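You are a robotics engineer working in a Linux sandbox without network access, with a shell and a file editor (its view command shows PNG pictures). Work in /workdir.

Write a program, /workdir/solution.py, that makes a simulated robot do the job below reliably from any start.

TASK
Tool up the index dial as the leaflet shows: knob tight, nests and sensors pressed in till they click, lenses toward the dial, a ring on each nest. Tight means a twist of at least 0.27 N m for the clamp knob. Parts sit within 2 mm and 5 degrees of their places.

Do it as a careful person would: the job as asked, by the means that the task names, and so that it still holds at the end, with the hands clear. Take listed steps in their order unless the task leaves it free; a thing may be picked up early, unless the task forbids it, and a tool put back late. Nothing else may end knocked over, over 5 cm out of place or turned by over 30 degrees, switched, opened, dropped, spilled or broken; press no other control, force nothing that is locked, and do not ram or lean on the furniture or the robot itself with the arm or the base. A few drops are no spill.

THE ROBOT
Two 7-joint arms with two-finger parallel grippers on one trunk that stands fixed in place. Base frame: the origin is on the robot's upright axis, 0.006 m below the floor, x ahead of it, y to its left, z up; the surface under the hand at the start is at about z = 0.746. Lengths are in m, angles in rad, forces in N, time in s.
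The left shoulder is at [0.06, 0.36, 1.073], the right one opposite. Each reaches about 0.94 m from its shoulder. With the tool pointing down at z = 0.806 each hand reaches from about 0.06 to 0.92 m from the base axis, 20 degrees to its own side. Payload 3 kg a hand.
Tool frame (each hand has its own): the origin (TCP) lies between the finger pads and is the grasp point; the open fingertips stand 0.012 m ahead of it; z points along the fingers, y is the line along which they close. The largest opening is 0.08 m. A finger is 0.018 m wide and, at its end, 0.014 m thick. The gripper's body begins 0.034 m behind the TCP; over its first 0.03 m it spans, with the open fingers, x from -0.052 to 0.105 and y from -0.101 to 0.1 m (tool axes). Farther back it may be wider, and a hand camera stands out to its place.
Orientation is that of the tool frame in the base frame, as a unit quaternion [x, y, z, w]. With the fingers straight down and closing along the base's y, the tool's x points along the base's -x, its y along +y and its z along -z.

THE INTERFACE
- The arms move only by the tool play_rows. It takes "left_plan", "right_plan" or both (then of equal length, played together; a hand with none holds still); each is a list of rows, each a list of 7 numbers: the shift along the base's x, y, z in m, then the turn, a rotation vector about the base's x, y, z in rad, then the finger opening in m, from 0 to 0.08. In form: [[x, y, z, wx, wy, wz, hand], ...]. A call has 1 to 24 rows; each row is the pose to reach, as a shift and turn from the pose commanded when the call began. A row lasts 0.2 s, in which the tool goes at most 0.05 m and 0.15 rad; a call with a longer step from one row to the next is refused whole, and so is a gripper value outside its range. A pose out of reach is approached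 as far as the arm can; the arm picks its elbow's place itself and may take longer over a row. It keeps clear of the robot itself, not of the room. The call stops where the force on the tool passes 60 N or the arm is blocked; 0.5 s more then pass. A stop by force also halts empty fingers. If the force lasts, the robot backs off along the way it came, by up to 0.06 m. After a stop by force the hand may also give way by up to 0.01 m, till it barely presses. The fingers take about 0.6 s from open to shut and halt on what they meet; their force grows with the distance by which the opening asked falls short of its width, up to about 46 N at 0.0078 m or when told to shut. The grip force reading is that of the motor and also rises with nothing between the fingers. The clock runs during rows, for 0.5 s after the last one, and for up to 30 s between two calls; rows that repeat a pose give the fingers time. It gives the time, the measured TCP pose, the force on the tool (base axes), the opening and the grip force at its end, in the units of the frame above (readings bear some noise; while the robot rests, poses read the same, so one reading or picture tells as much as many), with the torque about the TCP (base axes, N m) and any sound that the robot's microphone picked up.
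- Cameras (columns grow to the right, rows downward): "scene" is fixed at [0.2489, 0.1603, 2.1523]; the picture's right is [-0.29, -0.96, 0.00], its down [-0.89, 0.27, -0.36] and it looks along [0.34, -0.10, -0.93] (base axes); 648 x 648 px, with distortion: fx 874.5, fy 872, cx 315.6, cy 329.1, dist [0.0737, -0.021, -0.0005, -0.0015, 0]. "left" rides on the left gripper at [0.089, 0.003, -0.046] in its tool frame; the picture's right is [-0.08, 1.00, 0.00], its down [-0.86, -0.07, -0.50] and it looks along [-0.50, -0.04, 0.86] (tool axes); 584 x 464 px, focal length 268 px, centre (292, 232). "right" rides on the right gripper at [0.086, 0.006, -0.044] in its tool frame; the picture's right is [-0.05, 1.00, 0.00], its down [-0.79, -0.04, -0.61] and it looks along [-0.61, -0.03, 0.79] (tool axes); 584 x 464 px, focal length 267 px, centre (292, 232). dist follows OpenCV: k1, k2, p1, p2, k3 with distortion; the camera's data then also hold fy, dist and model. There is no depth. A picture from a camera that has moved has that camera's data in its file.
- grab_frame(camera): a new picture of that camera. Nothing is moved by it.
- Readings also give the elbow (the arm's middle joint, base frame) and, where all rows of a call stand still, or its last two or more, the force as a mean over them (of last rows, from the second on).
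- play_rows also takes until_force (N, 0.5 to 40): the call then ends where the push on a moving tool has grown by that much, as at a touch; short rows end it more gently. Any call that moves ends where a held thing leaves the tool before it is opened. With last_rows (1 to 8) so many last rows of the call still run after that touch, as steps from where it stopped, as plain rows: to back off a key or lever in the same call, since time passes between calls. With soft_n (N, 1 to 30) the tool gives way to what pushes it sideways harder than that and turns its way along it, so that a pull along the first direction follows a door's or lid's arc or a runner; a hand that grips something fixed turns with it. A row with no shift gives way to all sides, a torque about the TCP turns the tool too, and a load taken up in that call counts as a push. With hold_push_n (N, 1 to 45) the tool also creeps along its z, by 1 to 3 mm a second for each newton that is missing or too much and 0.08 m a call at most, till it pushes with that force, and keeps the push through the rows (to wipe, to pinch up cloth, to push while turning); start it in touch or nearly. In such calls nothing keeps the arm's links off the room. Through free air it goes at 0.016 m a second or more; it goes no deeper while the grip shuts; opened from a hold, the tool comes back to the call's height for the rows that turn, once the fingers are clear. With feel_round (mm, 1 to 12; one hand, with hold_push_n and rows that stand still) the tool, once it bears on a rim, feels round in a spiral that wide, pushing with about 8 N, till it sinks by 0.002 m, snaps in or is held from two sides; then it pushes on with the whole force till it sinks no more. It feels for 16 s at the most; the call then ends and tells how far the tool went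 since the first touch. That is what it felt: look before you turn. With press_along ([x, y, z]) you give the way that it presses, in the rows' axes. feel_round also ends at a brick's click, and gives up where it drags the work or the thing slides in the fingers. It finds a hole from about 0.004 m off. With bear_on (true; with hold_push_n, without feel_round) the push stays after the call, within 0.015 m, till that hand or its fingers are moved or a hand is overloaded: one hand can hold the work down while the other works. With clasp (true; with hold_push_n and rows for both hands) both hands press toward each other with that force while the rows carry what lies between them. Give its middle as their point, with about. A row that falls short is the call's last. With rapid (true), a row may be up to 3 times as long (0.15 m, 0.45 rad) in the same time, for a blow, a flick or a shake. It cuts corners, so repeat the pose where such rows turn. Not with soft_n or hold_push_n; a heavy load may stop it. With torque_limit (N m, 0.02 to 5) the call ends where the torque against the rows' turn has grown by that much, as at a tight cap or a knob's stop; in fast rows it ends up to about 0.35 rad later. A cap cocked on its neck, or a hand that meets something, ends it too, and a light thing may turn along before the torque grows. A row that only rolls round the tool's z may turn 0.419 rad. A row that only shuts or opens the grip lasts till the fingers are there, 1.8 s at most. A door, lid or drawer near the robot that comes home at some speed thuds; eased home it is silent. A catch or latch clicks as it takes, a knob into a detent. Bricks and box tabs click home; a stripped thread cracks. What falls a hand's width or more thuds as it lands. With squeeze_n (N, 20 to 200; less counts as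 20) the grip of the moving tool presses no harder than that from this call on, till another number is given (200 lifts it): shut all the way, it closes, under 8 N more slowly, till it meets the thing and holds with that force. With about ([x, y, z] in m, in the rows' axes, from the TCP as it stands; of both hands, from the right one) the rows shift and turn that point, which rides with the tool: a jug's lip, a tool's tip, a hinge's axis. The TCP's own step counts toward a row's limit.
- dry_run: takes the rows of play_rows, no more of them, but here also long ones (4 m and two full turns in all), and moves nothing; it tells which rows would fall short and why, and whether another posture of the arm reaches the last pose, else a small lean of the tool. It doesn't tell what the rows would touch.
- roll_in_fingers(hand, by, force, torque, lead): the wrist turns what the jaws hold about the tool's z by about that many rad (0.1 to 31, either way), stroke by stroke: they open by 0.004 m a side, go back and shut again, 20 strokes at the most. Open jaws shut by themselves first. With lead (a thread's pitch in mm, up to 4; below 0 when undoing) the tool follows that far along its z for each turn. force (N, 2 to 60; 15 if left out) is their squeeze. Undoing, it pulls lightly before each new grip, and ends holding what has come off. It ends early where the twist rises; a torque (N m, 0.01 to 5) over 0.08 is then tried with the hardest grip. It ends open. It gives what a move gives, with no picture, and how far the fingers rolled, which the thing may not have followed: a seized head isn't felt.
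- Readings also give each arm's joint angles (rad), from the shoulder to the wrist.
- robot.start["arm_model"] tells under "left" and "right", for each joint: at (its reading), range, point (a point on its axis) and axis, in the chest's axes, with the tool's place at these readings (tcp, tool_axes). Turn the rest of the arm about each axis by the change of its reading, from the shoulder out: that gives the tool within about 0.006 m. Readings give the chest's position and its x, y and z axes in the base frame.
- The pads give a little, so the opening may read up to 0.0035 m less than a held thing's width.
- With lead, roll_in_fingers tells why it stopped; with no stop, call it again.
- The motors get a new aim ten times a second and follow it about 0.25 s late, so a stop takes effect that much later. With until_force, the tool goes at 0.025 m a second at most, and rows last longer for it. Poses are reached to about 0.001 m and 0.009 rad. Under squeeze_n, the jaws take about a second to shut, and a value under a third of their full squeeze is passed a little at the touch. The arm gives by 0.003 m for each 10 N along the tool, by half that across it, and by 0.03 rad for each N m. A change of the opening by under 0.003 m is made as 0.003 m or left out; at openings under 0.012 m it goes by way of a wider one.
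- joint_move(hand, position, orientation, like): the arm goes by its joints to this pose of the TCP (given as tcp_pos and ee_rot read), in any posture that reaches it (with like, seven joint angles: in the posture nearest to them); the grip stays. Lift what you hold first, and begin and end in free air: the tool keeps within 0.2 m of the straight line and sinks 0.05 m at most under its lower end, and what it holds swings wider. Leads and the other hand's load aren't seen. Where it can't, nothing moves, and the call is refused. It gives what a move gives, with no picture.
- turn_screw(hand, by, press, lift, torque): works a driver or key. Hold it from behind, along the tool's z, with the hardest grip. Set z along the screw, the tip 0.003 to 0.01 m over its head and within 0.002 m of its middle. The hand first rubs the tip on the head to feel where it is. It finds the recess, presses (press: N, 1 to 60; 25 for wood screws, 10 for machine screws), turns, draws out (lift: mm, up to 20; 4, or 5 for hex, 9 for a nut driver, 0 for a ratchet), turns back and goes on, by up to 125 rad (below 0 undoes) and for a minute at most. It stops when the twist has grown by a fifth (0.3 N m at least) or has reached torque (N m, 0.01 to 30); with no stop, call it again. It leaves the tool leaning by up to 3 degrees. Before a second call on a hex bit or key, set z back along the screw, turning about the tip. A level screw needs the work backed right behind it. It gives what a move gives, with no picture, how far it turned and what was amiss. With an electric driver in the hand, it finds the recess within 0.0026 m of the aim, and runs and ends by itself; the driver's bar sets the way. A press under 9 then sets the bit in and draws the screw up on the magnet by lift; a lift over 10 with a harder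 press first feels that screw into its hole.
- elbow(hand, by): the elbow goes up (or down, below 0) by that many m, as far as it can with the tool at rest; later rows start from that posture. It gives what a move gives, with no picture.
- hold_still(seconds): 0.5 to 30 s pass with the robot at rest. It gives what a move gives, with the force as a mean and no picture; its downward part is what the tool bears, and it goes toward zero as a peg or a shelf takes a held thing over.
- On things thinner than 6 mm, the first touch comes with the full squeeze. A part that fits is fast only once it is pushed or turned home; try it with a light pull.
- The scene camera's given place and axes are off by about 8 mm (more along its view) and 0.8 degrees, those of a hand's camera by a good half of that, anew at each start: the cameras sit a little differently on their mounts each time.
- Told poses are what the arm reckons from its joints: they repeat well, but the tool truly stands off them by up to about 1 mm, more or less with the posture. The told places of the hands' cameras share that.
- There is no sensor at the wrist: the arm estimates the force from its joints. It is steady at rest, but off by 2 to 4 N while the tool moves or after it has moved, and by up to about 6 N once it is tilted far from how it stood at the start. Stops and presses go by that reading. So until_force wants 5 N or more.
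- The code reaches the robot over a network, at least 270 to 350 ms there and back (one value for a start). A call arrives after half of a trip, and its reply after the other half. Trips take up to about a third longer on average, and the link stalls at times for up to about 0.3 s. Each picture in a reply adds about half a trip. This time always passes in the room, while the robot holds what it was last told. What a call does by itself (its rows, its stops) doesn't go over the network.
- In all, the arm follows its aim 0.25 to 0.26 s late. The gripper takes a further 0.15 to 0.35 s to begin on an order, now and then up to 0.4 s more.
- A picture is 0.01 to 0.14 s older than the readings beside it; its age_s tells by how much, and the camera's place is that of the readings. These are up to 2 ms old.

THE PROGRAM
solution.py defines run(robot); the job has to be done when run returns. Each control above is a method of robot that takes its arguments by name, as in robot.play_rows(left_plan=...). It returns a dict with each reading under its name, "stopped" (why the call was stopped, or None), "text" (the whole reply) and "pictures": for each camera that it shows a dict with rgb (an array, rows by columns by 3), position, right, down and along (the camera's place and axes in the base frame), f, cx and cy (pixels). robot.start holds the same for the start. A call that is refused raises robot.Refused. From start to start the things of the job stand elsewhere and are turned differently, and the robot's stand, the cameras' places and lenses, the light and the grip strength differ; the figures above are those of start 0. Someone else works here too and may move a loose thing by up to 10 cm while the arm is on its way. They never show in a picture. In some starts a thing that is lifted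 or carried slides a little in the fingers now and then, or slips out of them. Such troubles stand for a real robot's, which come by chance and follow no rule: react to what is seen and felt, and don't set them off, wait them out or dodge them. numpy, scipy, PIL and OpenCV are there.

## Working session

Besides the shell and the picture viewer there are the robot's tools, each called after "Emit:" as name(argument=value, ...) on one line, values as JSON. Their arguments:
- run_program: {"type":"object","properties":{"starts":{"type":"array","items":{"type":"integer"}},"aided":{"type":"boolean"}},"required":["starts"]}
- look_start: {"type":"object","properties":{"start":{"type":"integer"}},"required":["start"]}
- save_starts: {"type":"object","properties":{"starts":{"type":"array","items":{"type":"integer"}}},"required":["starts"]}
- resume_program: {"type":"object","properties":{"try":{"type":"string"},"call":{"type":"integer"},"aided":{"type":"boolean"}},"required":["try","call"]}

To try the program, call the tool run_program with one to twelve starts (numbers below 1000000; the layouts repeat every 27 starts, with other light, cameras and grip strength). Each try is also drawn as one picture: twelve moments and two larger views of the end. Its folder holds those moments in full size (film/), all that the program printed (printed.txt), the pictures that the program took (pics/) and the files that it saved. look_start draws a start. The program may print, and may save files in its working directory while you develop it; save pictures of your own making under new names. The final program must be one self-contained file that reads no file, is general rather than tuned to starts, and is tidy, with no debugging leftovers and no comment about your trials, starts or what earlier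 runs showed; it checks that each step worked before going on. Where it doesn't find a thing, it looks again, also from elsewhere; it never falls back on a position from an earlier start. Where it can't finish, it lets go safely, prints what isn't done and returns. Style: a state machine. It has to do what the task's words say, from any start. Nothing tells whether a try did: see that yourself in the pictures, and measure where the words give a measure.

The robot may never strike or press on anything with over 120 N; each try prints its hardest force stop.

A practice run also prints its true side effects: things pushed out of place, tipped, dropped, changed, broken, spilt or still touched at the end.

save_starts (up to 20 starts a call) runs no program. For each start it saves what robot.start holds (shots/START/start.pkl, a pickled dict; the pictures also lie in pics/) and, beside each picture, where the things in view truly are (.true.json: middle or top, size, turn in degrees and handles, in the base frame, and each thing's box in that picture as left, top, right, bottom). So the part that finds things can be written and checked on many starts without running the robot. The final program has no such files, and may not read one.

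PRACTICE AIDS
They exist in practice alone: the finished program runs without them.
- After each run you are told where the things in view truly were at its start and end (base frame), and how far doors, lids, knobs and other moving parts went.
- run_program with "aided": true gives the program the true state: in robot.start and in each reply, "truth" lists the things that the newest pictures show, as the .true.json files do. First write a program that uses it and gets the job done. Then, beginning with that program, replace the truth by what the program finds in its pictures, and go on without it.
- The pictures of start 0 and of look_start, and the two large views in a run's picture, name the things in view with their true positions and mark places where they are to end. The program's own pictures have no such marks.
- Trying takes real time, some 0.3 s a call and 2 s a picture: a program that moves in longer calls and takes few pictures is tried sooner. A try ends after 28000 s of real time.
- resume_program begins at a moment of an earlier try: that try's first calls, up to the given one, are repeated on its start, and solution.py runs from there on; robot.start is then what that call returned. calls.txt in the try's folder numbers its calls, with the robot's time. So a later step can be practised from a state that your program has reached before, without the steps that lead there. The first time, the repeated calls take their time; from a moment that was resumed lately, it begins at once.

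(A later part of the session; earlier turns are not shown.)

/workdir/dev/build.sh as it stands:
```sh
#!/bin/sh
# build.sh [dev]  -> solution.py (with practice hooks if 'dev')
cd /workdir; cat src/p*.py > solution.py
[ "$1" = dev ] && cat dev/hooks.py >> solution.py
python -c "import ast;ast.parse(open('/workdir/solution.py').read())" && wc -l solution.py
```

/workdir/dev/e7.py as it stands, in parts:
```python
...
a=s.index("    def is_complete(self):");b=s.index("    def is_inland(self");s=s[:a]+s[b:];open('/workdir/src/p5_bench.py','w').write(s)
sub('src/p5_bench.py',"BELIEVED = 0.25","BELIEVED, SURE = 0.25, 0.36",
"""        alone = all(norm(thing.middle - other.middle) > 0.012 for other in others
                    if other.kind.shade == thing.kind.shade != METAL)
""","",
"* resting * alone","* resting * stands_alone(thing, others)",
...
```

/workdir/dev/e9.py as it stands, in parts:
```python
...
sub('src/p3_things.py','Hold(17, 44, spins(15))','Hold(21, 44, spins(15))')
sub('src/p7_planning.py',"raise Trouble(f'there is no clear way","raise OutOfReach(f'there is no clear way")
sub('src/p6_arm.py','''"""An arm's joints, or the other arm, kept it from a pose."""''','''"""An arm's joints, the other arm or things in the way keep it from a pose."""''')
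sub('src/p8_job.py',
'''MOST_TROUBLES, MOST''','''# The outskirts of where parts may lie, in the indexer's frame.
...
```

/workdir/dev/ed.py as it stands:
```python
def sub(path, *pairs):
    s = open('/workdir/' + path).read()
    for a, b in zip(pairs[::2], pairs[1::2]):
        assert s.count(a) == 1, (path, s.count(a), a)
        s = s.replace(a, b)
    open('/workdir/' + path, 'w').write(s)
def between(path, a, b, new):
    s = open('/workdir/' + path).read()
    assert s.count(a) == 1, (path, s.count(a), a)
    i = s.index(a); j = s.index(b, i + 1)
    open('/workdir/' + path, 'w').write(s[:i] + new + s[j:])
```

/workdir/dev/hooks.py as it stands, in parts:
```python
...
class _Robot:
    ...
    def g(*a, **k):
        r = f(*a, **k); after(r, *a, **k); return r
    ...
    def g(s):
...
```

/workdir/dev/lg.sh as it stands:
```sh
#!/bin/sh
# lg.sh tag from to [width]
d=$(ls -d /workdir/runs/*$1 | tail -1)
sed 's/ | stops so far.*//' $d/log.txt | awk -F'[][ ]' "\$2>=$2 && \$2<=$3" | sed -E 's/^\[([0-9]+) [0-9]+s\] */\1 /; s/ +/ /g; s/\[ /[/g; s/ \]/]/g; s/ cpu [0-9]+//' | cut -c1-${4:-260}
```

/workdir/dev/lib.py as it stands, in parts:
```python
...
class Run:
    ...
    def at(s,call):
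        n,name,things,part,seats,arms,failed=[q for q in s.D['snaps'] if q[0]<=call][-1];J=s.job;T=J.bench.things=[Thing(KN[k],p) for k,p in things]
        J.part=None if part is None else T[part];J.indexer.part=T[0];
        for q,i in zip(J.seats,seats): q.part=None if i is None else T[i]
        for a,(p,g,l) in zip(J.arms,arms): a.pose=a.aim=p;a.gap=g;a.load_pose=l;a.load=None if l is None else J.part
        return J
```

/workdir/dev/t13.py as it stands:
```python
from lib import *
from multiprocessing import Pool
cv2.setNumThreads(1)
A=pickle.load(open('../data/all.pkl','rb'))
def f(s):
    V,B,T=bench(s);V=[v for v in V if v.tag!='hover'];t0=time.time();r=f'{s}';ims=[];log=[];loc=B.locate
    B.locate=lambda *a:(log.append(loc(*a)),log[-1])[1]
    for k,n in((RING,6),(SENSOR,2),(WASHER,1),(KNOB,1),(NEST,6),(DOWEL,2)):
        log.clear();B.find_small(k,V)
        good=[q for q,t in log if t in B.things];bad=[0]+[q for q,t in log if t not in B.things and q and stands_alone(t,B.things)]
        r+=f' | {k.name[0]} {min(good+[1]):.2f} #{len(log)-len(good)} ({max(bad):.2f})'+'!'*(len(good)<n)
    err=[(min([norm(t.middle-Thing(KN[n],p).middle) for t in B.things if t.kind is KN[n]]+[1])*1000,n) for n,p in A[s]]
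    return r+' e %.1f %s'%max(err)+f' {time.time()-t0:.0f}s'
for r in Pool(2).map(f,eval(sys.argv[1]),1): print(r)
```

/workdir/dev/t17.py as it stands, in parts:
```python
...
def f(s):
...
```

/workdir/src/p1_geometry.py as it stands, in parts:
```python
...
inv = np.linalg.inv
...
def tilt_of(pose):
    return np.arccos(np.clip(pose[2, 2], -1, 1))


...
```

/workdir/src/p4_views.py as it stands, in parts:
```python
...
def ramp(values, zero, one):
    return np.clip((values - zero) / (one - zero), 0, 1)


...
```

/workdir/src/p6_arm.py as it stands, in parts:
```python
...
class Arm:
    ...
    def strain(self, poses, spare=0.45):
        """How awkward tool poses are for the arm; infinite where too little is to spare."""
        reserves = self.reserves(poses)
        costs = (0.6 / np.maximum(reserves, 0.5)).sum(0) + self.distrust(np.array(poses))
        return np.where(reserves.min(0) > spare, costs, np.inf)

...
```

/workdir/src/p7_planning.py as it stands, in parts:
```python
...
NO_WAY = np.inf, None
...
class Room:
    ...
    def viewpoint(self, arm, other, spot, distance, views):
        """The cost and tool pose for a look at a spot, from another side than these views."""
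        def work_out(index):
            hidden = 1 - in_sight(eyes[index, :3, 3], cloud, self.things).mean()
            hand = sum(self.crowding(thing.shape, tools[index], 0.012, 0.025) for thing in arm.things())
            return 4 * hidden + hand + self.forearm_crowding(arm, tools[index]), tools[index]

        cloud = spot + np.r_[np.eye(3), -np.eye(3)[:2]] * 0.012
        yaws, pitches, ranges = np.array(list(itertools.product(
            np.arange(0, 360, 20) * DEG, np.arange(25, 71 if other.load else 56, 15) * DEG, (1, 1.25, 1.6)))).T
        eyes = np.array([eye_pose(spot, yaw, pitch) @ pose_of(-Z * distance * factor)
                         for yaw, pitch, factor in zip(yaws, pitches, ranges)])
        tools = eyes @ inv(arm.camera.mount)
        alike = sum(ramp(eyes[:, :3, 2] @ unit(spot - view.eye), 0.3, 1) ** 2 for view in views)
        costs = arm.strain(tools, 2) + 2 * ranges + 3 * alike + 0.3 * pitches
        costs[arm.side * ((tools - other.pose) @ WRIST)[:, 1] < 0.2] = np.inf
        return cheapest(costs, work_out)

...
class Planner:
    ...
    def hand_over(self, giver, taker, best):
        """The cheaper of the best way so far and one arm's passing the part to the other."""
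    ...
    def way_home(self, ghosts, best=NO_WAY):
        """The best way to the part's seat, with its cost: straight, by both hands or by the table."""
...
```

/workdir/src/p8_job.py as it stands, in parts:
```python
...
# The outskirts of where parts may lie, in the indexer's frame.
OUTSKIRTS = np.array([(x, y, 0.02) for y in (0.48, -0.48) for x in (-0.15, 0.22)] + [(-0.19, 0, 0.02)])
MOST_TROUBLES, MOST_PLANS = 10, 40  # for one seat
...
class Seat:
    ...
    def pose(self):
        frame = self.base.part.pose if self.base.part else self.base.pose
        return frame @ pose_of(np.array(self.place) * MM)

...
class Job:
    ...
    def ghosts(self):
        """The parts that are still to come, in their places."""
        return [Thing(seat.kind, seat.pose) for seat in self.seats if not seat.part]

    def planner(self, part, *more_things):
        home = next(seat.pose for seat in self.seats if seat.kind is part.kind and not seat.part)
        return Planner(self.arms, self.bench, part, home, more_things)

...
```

```bash
cd /workdir/dev && cat > e10.py <<'E'
from ed import *
sub('src/p8_job.py',' + [(-0.19, 0, 0.02)])',')')
sub('src/p7_planning.py','''        costs = arm.strain(tools, 2) + 2 * ranges + 3 * alike + 0.3 * pitches
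''','''        outlying = ramp(abs(eyes[:, 1, 3]), 0.55, 0.95)
        costs = arm.strain(tools, 2) + 2 * ranges + 3 * alike + 0.3 * pitches + 4 * outlying
''')
E
python e10.py; time python t13.py "range(54,81)"
```

```text
54 | r 0.63 #0 (0.00) | s 0.37 #1 (0.06) | w 0.67 #0 (0.00) | k 0.57 #2 (0.17) | n 0.37 #1 (0.00) | d 0.53 #2 (0.04) e 0.0 dowel 19s
55 | r 0.64 #0 (0.00) | s 0.47 #1 (0.06) | w 0.72 #0 (0.00) | k 0.61 #0 (0.00) | n 0.42 #4 (0.14) | d 0.52 #1 (0.07) e 0.1 sensor 19s
56 | r 0.58 #0 (0.00) | s 0.54 #1 (0.05) | w 0.54 #0 (0.00) | k 0.63 #1 (0.14) | n 0.37 #2 (0.08) | d 0.56 #1 (0.00) e 0.0 ring 18s
57 | r 0.59 #0 (0.00) | s 0.44 #1 (0.05) | w 0.70 #0 (0.00) | k 0.57 #1 (0.12) | n 0.35 #36 (0.12) | d 0.60 #1 (0.00) e 0.0 dowel 37s
58 | r 0.62 #0 (0.00) | s 0.50 #1 (0.06) | w 0.54 #0 (0.00) | k 0.63 #0 (0.00) | n 0.43 #0 (0.00) | d 0.63 #0 (0.00) e 0.0 washer 17s
59 | r 0.69 #0 (0.00) | s 0.53 #2 (0.07) | w 0.70 #0 (0.00) | k 0.52 #0 (0.00) | n 0.42 #0 (0.00) | d 0.52 #0 (0.00) e 0.0 dowel 18s
60 | r 0.63 #0 (0.00) | s 0.38 #0 (0.00) | w 0.47 #0 (0.00) | k 0.51 #0 (0.00) | n 0.43 #0 (0.00) | d 0.43 #2 (0.09) e 0.0 dowel 16s
61 | r 0.65 #0 (0.00) | s 0.55 #1 (0.06) | w 0.64 #0 (0.00) | k 0.72 #0 (0.00) | n 0.44 #0 (0.00) | d 0.60 #8 (0.10) e 1.7 knob 20s
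62 | r 0.59 #0 (0.00) | s 0.49 #1 (0.05) | w 0.51 #0 (0.00) | k 0.61 #0 (0.00) | n 0.43 #0 (0.00) | d 0.51 #7 (0.17) e 0.0 washer 20s
63 | r 0.69 #0 (0.00) | s 0.42 #1 (0.07) | w 0.63 #0 (0.00) | k 0.59 #0 (0.00) | n 0.35 #36 (0.10) | d 0.41 #1 (0.00) e 0.0 sensor 39s
64 | r 0.64 #0 (0.00) | s 0.56 #1 (0.06) | w 0.48 #0 (0.00) | k 0.57 #0 (0.00) | n 0.38 #0 (0.00) | d 0.46 #1 (0.04) e 0.0 knob 17s
65 | r 0.61 #0 (0.00) | s 0.46 #1 (0.08) | w 0.59 #0 (0.00) | k 0.66 #0 (0.00) | n 0.44 #0 (0.00) | d 0.60 #2 (0.08) e 0.0 sensor 17s
66 | r 0.59 #0 (0.00) | s 0.45 #1 (0.06) | w 0.44 #0 (0.00) | k 0.47 #2 (0.16) | n 0.39 #2 (0.14) | d 0.51 #1 (0.03) e 0.0 ring 19s
67 | r 0.58 #0 (0.00) | s 0.42 #1 (0.07) | w 0.74 #0 (0.00) | k 0.62 #0 (0.00) | n 0.39 #18 (0.14) | d 0.66 #1 (0.00) e 0.0 nest 27s
68 | r 0.63 #0 (0.00) | s 0.56 #1 (0.06) | w 0.35 #7 (0.07) | k 0.61 #0 (0.00) | n 0.38 #0 (0.00) | d 0.57 #1 (0.00) e 0.0 sensor 20s
69 | r 0.60 #0 (0.00) | s 0.47 #1 (0.05) | w 0.54 #0 (0.00) | k 0.57 #0 (0.00) | n 0.31 #36 (0.13) | d 0.51 #1 (0.00) e 0.0 sensor 40s
70 | r 0.57 #1 (0.00) | s 0.46 #1 (0.05) | w 0.73 #0 (0.00) | k 0.64 #0 (0.00) | n 0.42 #3 (0.16) | d 0.63 #1 (0.05) e 0.0 nest 19s
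71 | r 0.60 #0 (0.00) | s 0.43 #1 (0.07) | w 0.57 #0 (0.00) | k 0.57 #0 (0.00) | n 0.38 #1 (0.01) | d 0.59 #1 (0.10) e 0.0 sensor 17s
72 | r 0.60 #0 (0.00) | s 0.42 #1 (0.06) | w 0.57 #0 (0.00) | k 0.57 #0 (0.00) | n 0.36 #8 (0.11) | d 0.49 #3 (0.08) e 0.0 knob 21s
73 | r 0.65 #0 (0.00) | s 0.55 #1 (0.06) | w 0.64 #0 (0.00) | k 0.71 #0 (0.00) | n 0.34 #36 (0.11) | d 0.60 #1 (0.08) e 0.0 sensor 38s
74 | r 0.58 #0 (0.00) | s 0.47 #1 (0.07) | w 0.67 #0 (0.00) | k 0.56 #0 (0.00) | n 0.37 #0 (0.00) | d 0.51 #0 (0.00) e 0.0 sensor 16s
75 | r 0.60 #0 (0.00) | s 0.52 #0 (0.00) | w 0.53 #0 (0.00) | k 0.58 #0 (0.00) | n 0.41 #0 (0.00) | d 0.53 #1 (0.06) e 0.0 nest 16s
76 | r 0.57 #0 (0.00) | s 0.46 #1 (0.06) | w 0.50 #0 (0.00) | k 0.56 #0 (0.00) | n 0.41 #0 (0.00) | d 0.47 #0 (0.00) e 0.0 ring 17s
77 | r 0.64 #1 (0.20) | s 0.37 #1 (0.06) | w 0.62 #0 (0.00) | k 0.64 #0 (0.00) | n 0.36 #9 (0.09) | d 0.54 #1 (0.00) e 0.0 knob 22s
78 | r 0.67 #0 (0.00) | s 0.47 #1 (0.05) | w 0.57 #0 (0.00) | k 0.65 #0 (0.00) | n 0.44 #0 (0.00) | d 0.60 #2 (0.07) e 0.0 washer 17s
79 | r 0.68 #0 (0.00) | s 0.44 #1 (0.06) | w 0.62 #0 (0.00) | k 0.64 #1 (0.15) | n 0.45 #0 (0.00) | d 0.56 #2 (0.00) e 0.0 sensor 17s
80 | r 0.71 #0 (0.00) | s 0.50 #1 (0.06) | w 0.61 #0 (0.00) | k 0.65 #0 (0.00) | n 0.42 #0 (0.00) | d 0.55 #1 (0.03) e 0.0 knob 16s
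real	5m30.239s
user	10m47.140s
sys	0m1.275s
```

```bash
cd /workdir && sh dev/build.sh dev && cp solution.py data/sol_019.py
```

```text
2381 solution.py
```

Emit:
run_program(starts=[81,82,91,93,97,98,99,100,103], aided=true)

```text
start 81: the program ran to its end; ended at 1656 s after 665 calls; force stops 0; side effects: none; picture: runs/019_start81/film.png
truly, at the start (base frame, m): dial plate middle [0.808, 0.198, 0.759], turned -4.0 degrees; pull dowel middle [0.536, 0.34, 0.765], turned 19.0 degrees; pull dowel middle [0.806, 0.373, 0.765], turned -74.0 degrees; thick washer middle [0.535, 0.214, 0.75], turned 172.0 degrees; sample ring middle [0.743, -0.137, 0.765], turned -110.0 degrees; sample ring middle [0.802, -0.143, 0.765], turned -9.0 degrees; sample ring middle [0.737, -0.195, 0.765], turned 175.0 degrees; sample ring middle [0.797, -0.201, 0.765], turned -82.0 degrees; sample ring middle [0.732, -0.253, 0.765], turned -100.0 degrees; sample ring middle [0.792, -0.258, 0.765], turned -27.0 degrees; ring sensor middle [0.695, -0.09, 0.754], turned 64.0 degrees; ring sensor middle [0.846, -0.068, 0.756], turned 55.0 degrees; clamp knob middle [0.571, 0.398, 0.76], turned -9.0 degrees; ring nest middle [0.588, -0.362, 0.763], turned -170.0 degrees; ring nest middle [0.882, -0.195, 0.763], turned 142.0 degrees; ring nest middle [0.561, -0.014, 0.763], turned -48.0 degrees
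truly, at the end (base frame, m): dial plate middle [0.694, 0.008, 0.823], turned -90.0 degrees; pull dowel middle [0.654, 0.008, 0.819], turned 51.0 degrees; pull dowel middle [0.734, 0.008, 0.819], turned -44.0 degrees; thick washer middle [0.693, 0.008, 0.84], turned 137.0 degrees; sample ring middle [0.756, 0.044, 0.838], turned -171.0 degrees; sample ring middle [0.694, 0.08, 0.838], turned -23.0 degrees; sample ring middle [0.631, 0.044, 0.838], turned -121.0 degrees; sample ring middle [0.631, -0.028, 0.838], turned -75.0 degrees; sample ring middle [0.694, -0.064, 0.838], turned -75.0 degrees; sample ring middle [0.756, -0.027, 0.838], turned 38.0 degrees; ring sensor middle [0.811, 0.048, 0.826], turned -90.0 degrees; ring sensor middle [0.812, -0.028, 0.826], turned -89.0 degrees; clamp knob middle [0.694, 0.007, 0.859], turned -81.0 degrees; ring nest middle [0.631, 0.044, 0.827], turned -94.0 degrees; ring nest middle [0.694, -0.064, 0.827], turned -97.0 degrees; ring nest middle [0.756, -0.027, 0.827], turned -114.0 degrees
Trouble in "pick": the knob is not where it was
The index dial is tooled up.

start 82: the program ran to its end; ended at 1542 s after 655 calls; force stops 0; side effects: none; picture: runs/019_start82/film.png
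truly, at the start (base frame, m): dial plate middle [0.759, 0.204, 0.752], turned 177.0 degrees; pull dowel middle [0.502, 0.025, 0.758], turned -87.0 degrees; pull dowel middle [0.512, -0.045, 0.758], turned 86.0 degrees; thick washer middle [0.622, 0.169, 0.744], turned 113.0 degrees; sample ring middle [0.714, -0.175, 0.759], turned -47.0 degrees; sample ring middle [0.774, -0.179, 0.759], turned -151.0 degrees; sample ring middle [0.711, -0.233, 0.759], turned -48.0 degrees; sample ring middle [0.771, -0.236, 0.759], turned -9.0 degrees; sample ring middle [0.707, -0.291, 0.759], turned 107.0 degrees; sample ring middle [0.767, -0.294, 0.759], turned -93.0 degrees; ring sensor middle [0.567, -0.043, 0.751], turned 81.0 degrees; ring sensor middle [0.488, 0.298, 0.747], turned -140.0 degrees; clamp knob middle [0.76, 0.353, 0.754], turned 129.0 degrees; ring nest middle [0.558, 0.005, 0.756], turned 73.0 degrees; ring nest middle [0.876, -0.039, 0.756], turned 113.0 degrees; ring nest middle [0.788, -0.374, 0.756], turned 116.0 degrees
truly, at the end (base frame, m): dial plate middle [0.662, -0.02, 0.816], turned 94.0 degrees; pull dowel middle [0.622, -0.022, 0.812], turned -90.0 degrees; pull dowel middle [0.702, -0.017, 0.812], turned -157.0 degrees; thick washer middle [0.662, -0.019, 0.834], turned 104.0 degrees; sample ring middle [0.723, 0.021, 0.832], turned -124.0 degrees; sample ring middle [0.658, 0.052, 0.832], turned -147.0 degrees; sample ring middle [0.598, 0.012, 0.832], turned 17.0 degrees; sample ring middle [0.602, -0.059, 0.832], turned -23.0 degrees; sample ring middle [0.667, -0.091, 0.832], turned 124.0 degrees; sample ring middle [0.727, -0.052, 0.832], turned -15.0 degrees; ring sensor middle [0.778, 0.026, 0.819], turned -86.0 degrees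; ring sensor middle [0.782, -0.05, 0.819], turned -87.0 degrees; clamp knob middle [0.663, -0.018, 0.853], turned 67.0 degrees; ring nest middle [0.658, 0.052, 0.821], turned -20.0 degrees; ring nest middle [0.727, -0.052, 0.821], turned -21.0 degrees; ring nest middle [0.602, -0.059, 0.821], turned 149.0 degrees
Trouble in "pick": the nest left the right hand
The index dial is tooled up.

start 91: the program ran to its end; ended at 1412 s after 634 calls; force stops 0; side effects: none; picture: runs/019_start91/film.png
truly, at the start (base frame, m): dial plate middle [0.778, -0.001, 0.751], turned -112.0 degrees; pull dowel middle [0.64, -0.025, 0.757], turned 87.0 degrees; pull dowel middle [0.557, -0.1, 0.757], turned -5.0 degrees; thick washer middle [0.719, 0.279, 0.742], turned 135.0 degrees; sample ring middle [0.744, -0.341, 0.757], turned 70.0 degrees; sample ring middle [0.801, -0.359, 0.757], turned -108.0 degrees; sample ring middle [0.726, -0.396, 0.757], turned -134.0 degrees; sample ring middle [0.783, -0.414, 0.757], turned 41.0 degrees; sample ring middle [0.708, -0.451, 0.757], turned 118.0 degrees; sample ring middle [0.765, -0.47, 0.757], turned -167.0 degrees; ring sensor middle [0.53, -0.233, 0.746], turned -127.0 degrees; ring sensor middle [0.736, 0.169, 0.746], turned 25.0 degrees; clamp knob middle [0.861, 0.186, 0.752], turned 174.0 degrees; ring nest middle [0.673, -0.537, 0.755], turned 150.0 degrees; ring nest middle [0.5, -0.541, 0.755], turned 51.0 degrees; ring nest middle [0.49, -0.437, 0.755], turned -82.0 degrees
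truly, at the end (base frame, m): dial plate middle [0.678, -0.189, 0.815], turned -97.0 degrees; pull dowel middle [0.718, -0.193, 0.811], turned 136.0 degrees; pull dowel middle [0.639, -0.184, 0.811], turned -102.0 degrees; thick washer middle [0.678, -0.189, 0.832], turned -168.0 degrees; sample ring middle [0.612, -0.217, 0.83], turned 12.0 degrees; sample ring middle [0.736, -0.232, 0.83], turned -31.0 degrees; sample ring middle [0.67, -0.26, 0.83], turned 167.0 degrees; sample ring middle [0.745, -0.16, 0.83], turned 51.0 degrees; sample ring middle [0.686, -0.118, 0.83], turned 150.0 degrees; sample ring middle [0.62, -0.146, 0.83], turned -90.0 degrees; ring sensor middle [0.791, -0.24, 0.818], turned -97.0 degrees; ring sensor middle [0.8, -0.164, 0.818], turned -97.0 degrees; clamp knob middle [0.68, -0.189, 0.851], turned -16.0 degrees; ring nest middle [0.612, -0.217, 0.82], turned -176.0 degrees; ring nest middle [0.687, -0.117, 0.82], turned 102.0 degrees; ring nest middle [0.621, -0.146, 0.82], turned 22.0 degrees
The index dial is tooled up.

start 93: the program ran to its end; ended at 1684 s after 937 calls; force stops 0; side effects: none; picture: runs/019_start93/film.png
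truly, at the start (base frame, m): dial plate middle [0.507, 0.546, 0.76], turned -60.0 degrees; pull dowel middle [0.48, 0.695, 0.766], turned 76.0 degrees; pull dowel middle [0.415, 0.728, 0.766], turned 46.0 degrees; thick washer middle [0.34, 0.605, 0.751], turned -39.0 degrees; sample ring middle [0.736, 0.273, 0.766], turned 17.0 degrees; sample ring middle [0.778, 0.316, 0.766], turned 170.0 degrees; sample ring middle [0.777, 0.232, 0.766], turned -41.0 degrees; sample ring middle [0.819, 0.275, 0.766], turned -167.0 degrees; sample ring middle [0.818, 0.192, 0.766], turned -125.0 degrees; sample ring middle [0.86, 0.234, 0.766], turned 58.0 degrees; ring sensor middle [0.586, 0.157, 0.759], turned 139.0 degrees; clamp knob middle [0.437, 0.329, 0.761], turned -153.0 degrees; ring nest middle [0.502, 0.306, 0.764], turned -146.0 degrees; ring nest middle [0.838, 0.034, 0.764], turned -83.0 degrees; ring nest middle [0.785, -0.021, 0.764], turned 161.0 degrees; ring nest middle [0.652, 0.033, 0.764], turned 121.0 degrees
truly, at the end (base frame, m): dial plate middle [0.607, 0.36, 0.824], turned -52.0 degrees; pull dowel middle [0.638, 0.385, 0.82], turned 109.0 degrees; pull dowel middle [0.575, 0.335, 0.82], turned 63.0 degrees; thick washer middle [0.607, 0.361, 0.841], turned -37.0 degrees; sample ring middle [0.736, 0.273, 0.766], turned 17.0 degrees; sample ring middle [0.778, 0.316, 0.766], turned 170.0 degrees; sample ring middle [0.777, 0.232, 0.766], turned -41.0 degrees; sample ring middle [0.819, 0.275, 0.766], turned -167.0 degrees; sample ring middle [0.818, 0.192, 0.766], turned -125.0 degrees; sample ring middle [0.86, 0.234, 0.766], turned 58.0 degrees; ring sensor middle [0.676, 0.463, 0.827], turned -51.0 degrees; ring sensor middle [0.501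, 0.555, 0.755], turned -90.0 degrees; clamp knob middle [0.606, 0.361, 0.86], turned 130.0 degrees; ring nest middle [0.725, 0.015, 0.764], turned -99.0 degrees; ring nest middle [0.838, 0.034, 0.764], turned -83.0 degrees; ring nest middle [0.785, -0.021, 0.764], turned 161.0 degrees
Not fitted: 1 x sensor, 6 x nest, 6 x ring

start 97: the program ran to its end; ended at 1498 s after 627 calls; force stops 0; side effects: none; picture: runs/019_start97/film.png
truly, at the start (base frame, m): dial plate middle [0.789, 0.123, 0.757], turned 164.0 degrees; pull dowel middle [0.583, 0.275, 0.763], turned 99.0 degrees; pull dowel middle [0.51, -0.048, 0.763], turned -97.0 degrees; thick washer middle [0.621, 0.052, 0.749], turned -16.0 degrees; sample ring middle [0.726, -0.245, 0.764], turned -81.0 degrees; sample ring middle [0.786, -0.249, 0.764], turned -45.0 degrees; sample ring middle [0.722, -0.303, 0.764], turned 148.0 degrees; sample ring middle [0.782, -0.307, 0.764], turned 68.0 degrees; sample ring middle [0.718, -0.36, 0.764], turned 97.0 degrees; sample ring middle [0.777, -0.365, 0.764], turned -108.0 degrees; ring sensor middle [0.505, 0.081, 0.752], turned 135.0 degrees; ring sensor middle [0.588, -0.273, 0.766], turned -32.0 degrees; clamp knob middle [0.663, 0.275, 0.759], turned -152.0 degrees; ring nest middle [0.535, -0.115, 0.762], turned 146.0 degrees; ring nest middle [0.547, -0.486, 0.762], turned -171.0 degrees; ring nest middle [0.504, -0.399, 0.762], turned 95.0 degrees
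truly, at the end (base frame, m): dial plate middle [0.67, -0.106, 0.821], turned 90.0 degrees; pull dowel middle [0.63, -0.106, 0.817], turned 141.0 degrees; pull dowel middle [0.71, -0.106, 0.817], turned -98.0 degrees; thick washer middle [0.67, -0.107, 0.839], turned -119.0 degrees; sample ring middle [0.732, -0.07, 0.837], turned -137.0 degrees; sample ring middle [0.669, -0.034, 0.837], turned -60.0 degrees; sample ring middle [0.607, -0.07, 0.837], turned -147.0 degrees; sample ring middle [0.607, -0.143, 0.837], turned 73.0 degrees; sample ring middle [0.67, -0.178, 0.837], turned 106.0 degrees; sample ring middle [0.732, -0.142, 0.837], turned -28.0 degrees; ring sensor middle [0.788, -0.067, 0.824], turned -91.0 degrees; ring sensor middle [0.788, -0.143, 0.824], turned -90.0 degrees; clamp knob middle [0.669, -0.105, 0.858], turned 141.0 degrees; ring nest middle [0.732, -0.142, 0.826], turned -133.0 degrees; ring nest middle [0.669, -0.034, 0.826], turned -125.0 degrees; ring nest middle [0.67, -0.178, 0.826], turned 46.0 degrees
Trouble in "pick": the nest is not where it was
The index dial is tooled up.

start 98: the program ran to its end; ended at 1465 s after 675 calls; force stops 0; side effects: none; picture: runs/019_start98/film.png
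truly, at the start (base frame, m): dial plate middle [0.725, 0.026, 0.757], turned 148.0 degrees; pull dowel middle [0.498, -0.14, 0.763], turned -128.0 degrees; pull dowel middle [0.795, -0.188, 0.763], turned 64.0 degrees; thick washer middle [0.556, 0.205, 0.749], turned -43.0 degrees; sample ring middle [0.634, -0.341, 0.764], turned -30.0 degrees; sample ring middle [0.694, -0.351, 0.764], turned -99.0 degrees; sample ring middle [0.625, -0.398, 0.764], turned 24.0 degrees; sample ring middle [0.684, -0.408, 0.764], turned 121.0 degrees; sample ring middle [0.616, -0.456, 0.764], turned -159.0 degrees; sample ring middle [0.675, -0.465, 0.764], turned -24.0 degrees; ring sensor middle [0.685, 0.186, 0.752], turned -6.0 degrees; ring sensor middle [0.594, -0.283, 0.756], turned 103.0 degrees; clamp knob middle [0.717, 0.248, 0.759], turned 115.0 degrees; ring nest middle [0.443, -0.339, 0.762], turned 49.0 degrees; ring nest middle [0.792, -0.436, 0.762], turned 163.0 degrees; ring nest middle [0.512, -0.204, 0.762], turned 113.0 degrees
truly, at the end (base frame, m): dial plate middle [0.621, -0.175, 0.821], turned 83.0 degrees; pull dowel middle [0.581, -0.169, 0.817], turned -156.0 degrees; pull dowel middle [0.66, -0.179, 0.817], turned -95.0 degrees; thick washer middle [0.62, -0.174, 0.839], turned -87.0 degrees; sample ring middle [0.687, -0.146, 0.837], turned -90.0 degrees; sample ring middle [0.629, -0.103, 0.837], turned -108.0 degrees; sample ring middle [0.563, -0.131, 0.837], turned 97.0 degrees; sample ring middle [0.555, -0.203, 0.837], turned 138.0 degrees; sample ring middle [0.612, -0.246, 0.837], turned -136.0 degrees; sample ring middle [0.678, -0.218, 0.837], turned 32.0 degrees; ring sensor middle [0.742, -0.151, 0.824], turned -97.0 degrees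; ring sensor middle [0.733, -0.226, 0.824], turned -97.0 degrees; clamp knob middle [0.622, -0.173, 0.858], turned 52.0 degrees; ring nest middle [0.612, -0.246, 0.826], turned -15.0 degrees; ring nest middle [0.629, -0.103, 0.826], turned -125.0 degrees; ring nest middle [0.687, -0.146, 0.826], turned 156.0 degrees
Trouble in "check": the sensor does not sit right
The index dial is tooled up.

start 99: the program ran to its end; ended at 1449 s after 641 calls; force stops 0; side effects: none; picture: runs/019_start99/film.png
truly, at the start (base frame, m): dial plate middle [0.576, 0.189, 0.757], turned -67.0 degrees; pull dowel middle [0.425, 0.215, 0.763], turned -10.0 degrees; pull dowel middle [0.486, 0.061, 0.763], turned -33.0 degrees; thick washer middle [0.397, 0.365, 0.748], turned 24.0 degrees; sample ring middle [0.612, -0.168, 0.763], turned 61.0 degrees; sample ring middle [0.671, -0.176, 0.763], turned -65.0 degrees; sample ring middle [0.604, -0.226, 0.763], turned 22.0 degrees; sample ring middle [0.663, -0.233, 0.763], turned -144.0 degrees; sample ring middle [0.596, -0.283, 0.763], turned -98.0 degrees; sample ring middle [0.656, -0.291, 0.763], turned 40.0 degrees; ring sensor middle [0.524, 0.401, 0.752], turned 109.0 degrees; ring sensor middle [0.466, 0.356, 0.752], turned -1.0 degrees; clamp knob middle [0.693, 0.379, 0.758], turned -80.0 degrees; ring nest middle [0.392, -0.132, 0.761], turned 88.0 degrees; ring nest middle [0.65, 0.052, 0.761], turned 46.0 degrees; ring nest middle [0.53, -0.123, 0.762], turned 83.0 degrees
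truly, at the end (base frame, m): dial plate middle [0.496, -0.033, 0.821], turned -84.0 degrees; pull dowel middle [0.536, -0.029, 0.817], turned -96.0 degrees; pull dowel middle [0.457, -0.037, 0.817], turned -110.0 degrees; thick washer middle [0.496, -0.033, 0.838], turned -91.0 degrees; sample ring middle [0.554, 0.009, 0.837], turned 14.0 degrees; sample ring middle [0.488, 0.038, 0.837], turned -16.0 degrees; sample ring middle [0.431, -0.004, 0.837], turned 102.0 degrees; sample ring middle [0.504, -0.104, 0.837], turned -99.0 degrees; sample ring middle [0.438, -0.075, 0.837], turned -83.0 degrees; sample ring middle [0.562, -0.062, 0.837], turned 123.0 degrees; ring sensor middle [0.618, -0.058, 0.824], turned -84.0 degrees; ring sensor middle [0.61, 0.018, 0.824], turned -84.0 degrees; clamp knob middle [0.495, -0.033, 0.857], turned -160.0 degrees; ring nest middle [0.562, -0.062, 0.826], turned -140.0 degrees; ring nest middle [0.554, 0.009, 0.826], turned 42.0 degrees; ring nest middle [0.488, 0.038, 0.826], turned 55.0 degrees
The index dial is tooled up.

start 100: the program ran to its end; ended at 600 s after 251 calls; force stops 0; side effects: dial dowel is still touched; picture: runs/019_start100/film.png
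truly, at the start (base frame, m): dial plate middle [0.697, -0.009, 0.761], turned -114.0 degrees; pull dowel middle [0.56, -0.229, 0.767], turned 32.0 degrees; pull dowel middle [0.912, 0.126, 0.767], turned -18.0 degrees; thick washer middle [0.551, 0.171, 0.752], turned 104.0 degrees; sample ring middle [0.722, -0.366, 0.767], turned 4.0 degrees; sample ring middle [0.776, -0.393, 0.767], turned -116.0 degrees; sample ring middle [0.697, -0.418, 0.767], turned 52.0 degrees; sample ring middle [0.75, -0.445, 0.767], turned 4.0 degrees; sample ring middle [0.671, -0.47, 0.767], turned 80.0 degrees; sample ring middle [0.725, -0.497, 0.767], turned 57.0 degrees; ring sensor middle [0.697, 0.139, 0.756], turned -11.0 degrees; ring sensor middle [0.503, -0.026, 0.756], turned 98.0 degrees; clamp knob middle [0.638, 0.175, 0.762], turned 145.0 degrees; ring nest middle [0.483, -0.32, 0.765], turned 3.0 degrees; ring nest middle [0.829, -0.155, 0.765], turned 166.0 degrees; ring nest middle [0.687, -0.316, 0.766], turned 137.0 degrees
truly, at the end (base frame, m): dial plate middle [0.643, -0.205, 0.825], turned -95.0 degrees; pull dowel middle [0.603, -0.201, 0.821], turned -109.0 degrees; pull dowel middle [0.71, -0.09, 0.848], turned -76.0 degrees; thick washer middle [0.551, 0.171, 0.752], turned 104.0 degrees; sample ring middle [0.722, -0.366, 0.767], turned 4.0 degrees; sample ring middle [0.776, -0.393, 0.767], turned -116.0 degrees; sample ring middle [0.697, -0.418, 0.767], turned 52.0 degrees; sample ring middle [0.75, -0.445, 0.767], turned 4.0 degrees; sample ring middle [0.671, -0.47, 0.767], turned 80.0 degrees; sample ring middle [0.725, -0.497, 0.767], turned 57.0 degrees; ring sensor middle [0.697, 0.139, 0.756], turned -11.0 degrees; ring sensor middle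 [0.503, -0.026, 0.756], turned 98.0 degrees; ring nest middle [0.483, -0.32, 0.765], turned 3.0 degrees; ring nest middle [0.829, -0.155, 0.765], turned 166.0 degrees; ring nest middle [0.622, -0.539, 0.765], turned 55.0 degrees; ring nest middle [0.511, -0.135, 0.765], turned 151.0 degrees
Trouble in "put_down": the dowel left the left hand
Trouble in "choose": there is no place for the dowel
^^^^^^^^^^^^^^
  File "solution.py", line 2335, in g
    r = f(*a, **k); after(r, *a, **k); return r
                    ~~~~~^^^^^^^^^^^^
  File "solution.py", line 2374, in <lambda>
    _wrap(Job, 'refit_load', lambda r, s, arm, views: L(f"   load best off plan {np.array(offset(arm.load, arm.pose @ inv((s.way.grip if arm is s.way.arm else s.way.next_grip).pose)))} {_err(arm.load)}"))
                                                                                                                                                ^^^^^^^^^
AttributeError: 'NoneType' object has no attribute 'arm'

start 103: the program ran to its end; ended at 1424 s after 612 calls; force stops 0; side effects: none; picture: runs/019_start103/film.png
truly, at the start (base frame, m): dial plate middle [0.684, 0.214, 0.753], turned -86.0 degrees; pull dowel middle [0.447, 0.237, 0.759], turned 60.0 degrees; pull dowel middle [0.464, 0.317, 0.759], turned 13.0 degrees; thick washer middle [0.503, 0.367, 0.744], turned 160.0 degrees; sample ring middle [0.656, -0.172, 0.759], turned -90.0 degrees; sample ring middle [0.716, -0.171, 0.759], turned -95.0 degrees; sample ring middle [0.656, -0.23, 0.759], turned -68.0 degrees; sample ring middle [0.716, -0.229, 0.759], turned 125.0 degrees; sample ring middle [0.657, -0.288, 0.759], turned -163.0 degrees; sample ring middle [0.717, -0.287, 0.759], turned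 -149.0 degrees; ring sensor middle [0.658, 0.421, 0.748], turned -177.0 degrees; ring sensor middle [0.581, -0.122, 0.748], turned -140.0 degrees; clamp knob middle [0.458, 0.471, 0.754], turned 167.0 degrees; ring nest middle [0.501, -0.094, 0.757], turned 41.0 degrees; ring nest middle [0.45, -0.244, 0.757], turned 111.0 degrees; ring nest middle [0.452, 0.033, 0.757], turned -176.0 degrees
truly, at the end (base frame, m): dial plate middle [0.599, -0.011, 0.817], turned -87.0 degrees; pull dowel middle [0.639, -0.009, 0.813], turned -28.0 degrees; pull dowel middle [0.559, -0.013, 0.813], turned -81.0 degrees; thick washer middle [0.599, -0.011, 0.834], turned 50.0 degrees; sample ring middle [0.659, 0.028, 0.832], turned -153.0 degrees; sample ring middle [0.595, 0.061, 0.832], turned -103.0 degrees; sample ring middle [0.535, 0.022, 0.832], turned -4.0 degrees; sample ring middle [0.539, -0.05, 0.832], turned 138.0 degrees; sample ring middle [0.602, -0.083, 0.832], turned -130.0 degrees; sample ring middle [0.663, -0.044, 0.832], turned -83.0 degrees; ring sensor middle [0.715, 0.033, 0.82], turned -87.0 degrees; ring sensor middle [0.719, -0.043, 0.82], turned -87.0 degrees; clamp knob middle [0.6, -0.01, 0.853], turned 73.0 degrees; ring nest middle [0.596, 0.061, 0.821], turned 177.0 degrees; ring nest middle [0.535, 0.022, 0.821], turned -163.0 degrees; ring nest middle [0.663, -0.044, 0.821], turned 47.0 degrees
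The index dial is tooled up.
```

```bash
cd /workdir && sh dev/lg.sh 019_start93 0 940 170 | grep "sensor at" | head -12;  echo; sh dev/lg.sh 019_start100 165 260 220 | grep -v -E "elbow|is_seated"
```

```text
273 sensor at [585.4 157.5 759.2] tilt 65: left insert w24 c0.1 tcp [3. -0. 32.2] lean 35,30 open 44 to [675.1 463. 804.1]
294 sensor at [303.7 702.4 755.2] tilt 90: left put_down w24 c0.5 tcp [8.7 0. 24.7] lean 15,15 open 44 to [444.1 626. 754.6]
312 sensor at [425.1 614.7 754.6] tilt 90: left put_down w24 c0.5 tcp [8.7 0. 24.7] lean 15,15 open 44 to [522. 555. 754.6]
328 sensor at [499.3 555.4 754.5] tilt 90: left put_down w24 c0.5 tcp [8.7 0. 24.7] lean 15,15 open 44 to [489.1 641. 754.6]
344 sensor at [470. 630.4 754.5] tilt 90: left put_down w24 c0.5 tcp [8.7 0. 24.7] lean 15,15 open 44 to [522. 555. 754.6]
360 sensor at [499.7 555. 754.5] tilt 90: left put_down w24 c0.5 tcp [8.7 0. 24.7] lean 15,15 open 44 to [489.1 641. 754.6]
376 sensor at [470.1 630.2 754.6] tilt 90: left put_down w24 c0.5 tcp [8.7 0. 24.7] lean 15,15 open 44 to [522. 555. 754.6]
392 sensor at [500.6 555.1 754.6] tilt 90: left put_down w24 c0.5 tcp [8.7 0. 24.7] lean 15,15 open 44 to [489.1 641. 754.6]
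408 sensor at [470. 630.2 754.5] tilt 90: left put_down w24 c0.5 tcp [8.7 0. 24.7] lean 15,15 open 44 to [522. 555. 754.6]
424 sensor at [499.7 554.6 754.5] tilt 90: left put_down w24 c0.5 tcp [8.7 0. 24.7] lean 15,15 open 44 to [489.1 641. 754.6]
440 sensor at [469.8 630. 754.5] tilt 90: left put_down w24 c0.5 tcp [8.7 0. 24.7] lean 15,15 open 44 to [522. 555. 754.6]
456 sensor at [500.3 554.5 754.5] tilt 90: left put_down w24 c0.5 tcp [8.7 0. 24.7] lean 15,15 open 44 to [489.1 641. 754.6]

168 push_down rel [-0.6 -0.2 50.] lag [-0.3 -0.1 0.2] F [0.5 -1. 0.2] gap 0.0 52.0(1,-1,8) 51.9(2,-0,16) 51.9(1,-2,24) 51.9(-1,-2,32) 51.9(-1,-2,40) 51.8(-0,-1,47) 52.0(0,-1,0)
169 == check dowel
170 base_shift dial plate v[35] share 0.65 col 0.98 moved [-0.5 -0.7 -0.7] [-0. -0. -0.1] est-true [0.4 -0.8 -0.7] tilt 0.0/0
170 == choose
170 dowel at [913.3 126.1 766.3] tilt 0: left put_down w14 c0.6 tcp [-3. 3. 39.2] lean 45,45 open 34 to [665. 15. 748.]
170 == pick dowel
176 confirm_part dowel v[36] share 0.62 col 0.97 moved [0.7 -0.6 0.5] [0. 0. -0.] est-true [2. -0.5 -0.2] tilt 0.0/0
178 feel_to False lag [0.2 -0.4 -0.] F [-2.4 0.9 0.1] gap 33.7
179 confirm_part dowel v[37] share 0.75 col 0.97 moved [-0.8 0.3 0.4] [-0. -0. -0.] est-true [1.1 -0.3 0.1] tilt 0.0/0
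180 grip lag [0.2 -0.4 0.2] F [-2.4 0.9 0.3] gap 12.4
181 feel_to False lag [-0. -0.6 0.4] F [-0.6 0.8 -1.] gap 12.4
182 == put_down dowel
183 >> play_rows stopped in row 10 (left hand): the held thing left the tool; the commanded pose is now the measured one
183 !! TROUBLE Trouble('the dowel left the left hand')
183 == recover dowel
185 == search dowel
198 stock 24 z 0.748
198 == choose
198 == study dowel
205 == choose dowel
205 == drag dowel
208 feel_to True lag [1.3 -0.7 -0.] F [-0.8 -0.6 0.2] gap 79.6
211 feel_to False lag [1.2 0.3 2.5] F [-0.8 -0.4 3.5] gap 79.6
212 == search dowel
228 stock 24 z 0.748
228 == choose
228 dowel at [761.2 68.6 753.9] tilt 90: left hand_over w14 c1.3 tcp [9. -0. 17.] lean 0,52 open 34 to [710. -78.4 832.9]
228 == pick dowel
231 confirm_part dowel v[49] share 0.53 col 0.96 moved [0.2 -0.9 0.1] [-0. -0. 0.] est-true [0.5 -1.2 -1.] tilt 90.0/90
233 feel_to False lag [0.3 0.8 0.5] F [-1.8 -1.8 -1.2] gap 34.0
234 confirm_part dowel v[50] share 0.51 col 0.95 moved [-0. -0.2 0.1] [-0. -0. 0.5] est-true [0.4 -1.4 -0.9] tilt 90.0/90
235 grip lag [0.3 0.8 0.7] F [-1.8 -1.6 -1.3] gap 12.4
236 feel_to False lag [-0.4 -0.3 -0.5] F [-1.2 -0.1 -0.7] gap 12.2
237 == hand_over dowel
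242 refit_load dowel v[51, 52] share 0.43 col 0.94 moved [0.4 0.4 -0.] [-0. 0.1 0.] est-true [-0.2 -0.9 0.3] tilt 37.5/37
242 load best off plan [3.1 1.5] est-true [0.5 0.5 -3.] tilt 39.1/37
242 == choose dowel
242 !! TROUBLE Trouble('there is no place for the dowel')
242 == recover dowel
244 == look_at_load dowel
251 refit_load dowel v[53, 54, 55] share 0.48 col 0.69 moved [0.1 0.3 0.9] [-0.3 0. 0.] est-true [0.5 0.7 -2.] tilt 38.9/37
251 !! TROUBLE AttributeError("'NoneType' object has no attribute 'arm'")
251 !! CRASH Traceback (most recent call last):
251 end
```

```bash
cd /workdir/dev && cat > t46.py <<'E'
from lib import *
R=Run('019_start100')
for c in (237,242):
    J=R.at(c);a=[a for a in J.arms if a.load][0];g=inv(a.load_pose);print(c,g[:3,3]*1000,g[:3,2],g[:3,1],a.gap)
    P=J.planner(J.part);cnt=collections.Counter()
    for n in('hands_meet','meeting_place'):
        def w(*x,f=getattr(P,n),n=n):
            r=f(*x);cnt[n,bool(r[0]<np.inf)]+=1;return r
        setattr(P,n,w)
    t0=time.time();c,w=P.hand_over(a,J.other[a],NO_WAY);print(c,cnt,time.time()-t0)
    if w: print(w.next_grip.pose[:3,3]*1000,w.next_grip.pose[:3,2],w.next_grip.pose[:3,1])
E
python t46.py; cat t17.py
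```

```text
237 [ 9.62 -0.68 16.17] [-1. -0. -0.] [ 0.   -1.    0.01] 0.0122
4.037616215562169 Counter({('hands_meet', True): 15, ('meeting_place', True): 15, ('hands_meet', False): 14}) 0.8968112468719482
[-2.25  0.6  43.69] [ 0.25 -0.07 -0.97] [-0.26 -0.97  0.  ]
242 [10.21  0.4  19.54] [-1.   -0.    0.02] [ 0.   -1.    0.01] 0.0122
5.105412046574288 Counter({('hands_meet', False): 61, ('hands_meet', True): 10, ('meeting_place', True): 10}) 1.4788713455200195
[-2.33  0.   43.69] [ 0.26 -0.   -0.97] [-0. -1.  0.]
from lib import *
from multiprocessing import Pool
import types
cv2.setNumThreads(1)
A=pickle.load(open('../data/all.pkl','rb'))
def world(s):
    V,B,T=bench(s);B.things=[Thing(KN[n],p) for n,p in A[s]]
    rb=types.SimpleNamespace(start=pickle.load(open(f'/workdir/data/s{s}.pkl','rb'))['start'])
    return B,[Arm(rb,'left'),Arm(rb,'right')]
def lean(p): return round(180-tilt_of(p)/DEG)
def txt(c,w,t0):
    if w is None: return 'NONE!'
    return f"{w.arm.name[0]}{w.step[0]}{c:.1f}({lean(w.pick.pose)},{lean(w.end.pose)},w{w.grip.width*1000:.0f}+{(w.pick.opening-w.grip.width)*1000:.0f})"+(f'[{time.time()-t0:.0f}s]' if time.time()-t0>3 else '')
def f(s):
    B,arms=world(s);I=B.things[0].pose;r=f'{s}'
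    L=[(PLATE,(0,0,64))]+[(DOWEL,(*p,54)) for p in DOWEL_HOLES]+[(WASHER,(0,0,90)),(KNOB,(0,0,99.5))]+[(SENSOR,(*p,57.5)) for p in POSTS]+[(NEST,(*p,64)) for p in NEST_HOLES]+[(RING,(*p,88.5)) for p in NEST_HOLES]
    G=[Thing(k,I@pose_of(np.array(p)*MM)) for k,p in L];done=[]
    for t in B.things[6:]:
        if norm((t.middle-carry(I,X*.04))[:2])<.22:
            home=[g.pose for g in G if g.kind is t.kind][0];t0=time.time()
            a,b=Planner(arms,B,t,home).pick_cost(),Planner(arms,B,t,home,more_things=G).pick_cost()
            if b>a+.8 or a==np.inf:
                c,w=Planner(arms,B,t,home).way_aside(G);r+=f' CLEAR {t.kind.name} {a:.1f}>{b:.1f} '+txt(c,w,t0)
                if w: t.pose=w.goal
    for g in G:
        t0=time.time();best=NO_WAY;bt=None
        for t in B.others(*done):
            if t.kind is g.kind:
                c=Planner(arms,B,t,g.pose).way_home(G,best)
                if c[0]<best[0]: best,bt=c,t
                if best[0]<3: break
        if best[0]>2.5 or time.time()-t0>3: r+=f' {g.kind.name[:2]}:'+txt(*best,t0)
        if bt: bt.pose=g.pose;done.append(bt)
    print(r,flush=True)
if __name__=='__main__': Pool(2).map(f,eval(sys.argv[1]),1)
```

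```bash
cd /workdir/dev && sed -i 's/^        return J$/        for a,f in zip(J.arms,failed): a.failed=list(f)\n        return J/' lib.py && cat > t46.py <<'E'
from lib import *
R=Run('019_start100')
print([(q[0],q[1]) for q in R.D['snaps'][-5:]])
for c in (242,):
    J=R.at(c);a=[a for a in J.arms if a.load][0];g=inv(a.load_pose);print(c,g[:3,3]*1000,g[:3,2],g[:3,1],a.gap,[len(a.failed) for a in J.arms])
    P=J.planner(J.part);cnt=collections.Counter()
    for n in('hands_meet','meeting_place'):
        def w(*x,f=getattr(P,n),n=n):
            r=f(*x);cnt[n,bool(r[0]<np.inf)]+=1;return r
        setattr(P,n,w)
    t0=time.time();c,w=P.hand_over(a,J.other[a],NO_WAY);print(c,cnt,time.time()-t0)
    print(P.way_home(J.ghosts()),tilt_of(J.part.pose))
E
python t46.py
```

```text
[(228, 'pick'), (237, 'hand_over'), (242, 'choose'), (242, 'recover'), (244, 'look_at_load')]
242 [10.21  0.4  19.54] [-1.   -0.    0.02] [ 0.   -1.    0.01] 0.0122 [1, 0]
5.105412046574288 Counter({('hands_meet', False): 61, ('hands_meet', True): 10, ('meeting_place', True): 10}) 1.4975049495697021
(inf, None) 0.6825939824286761
```

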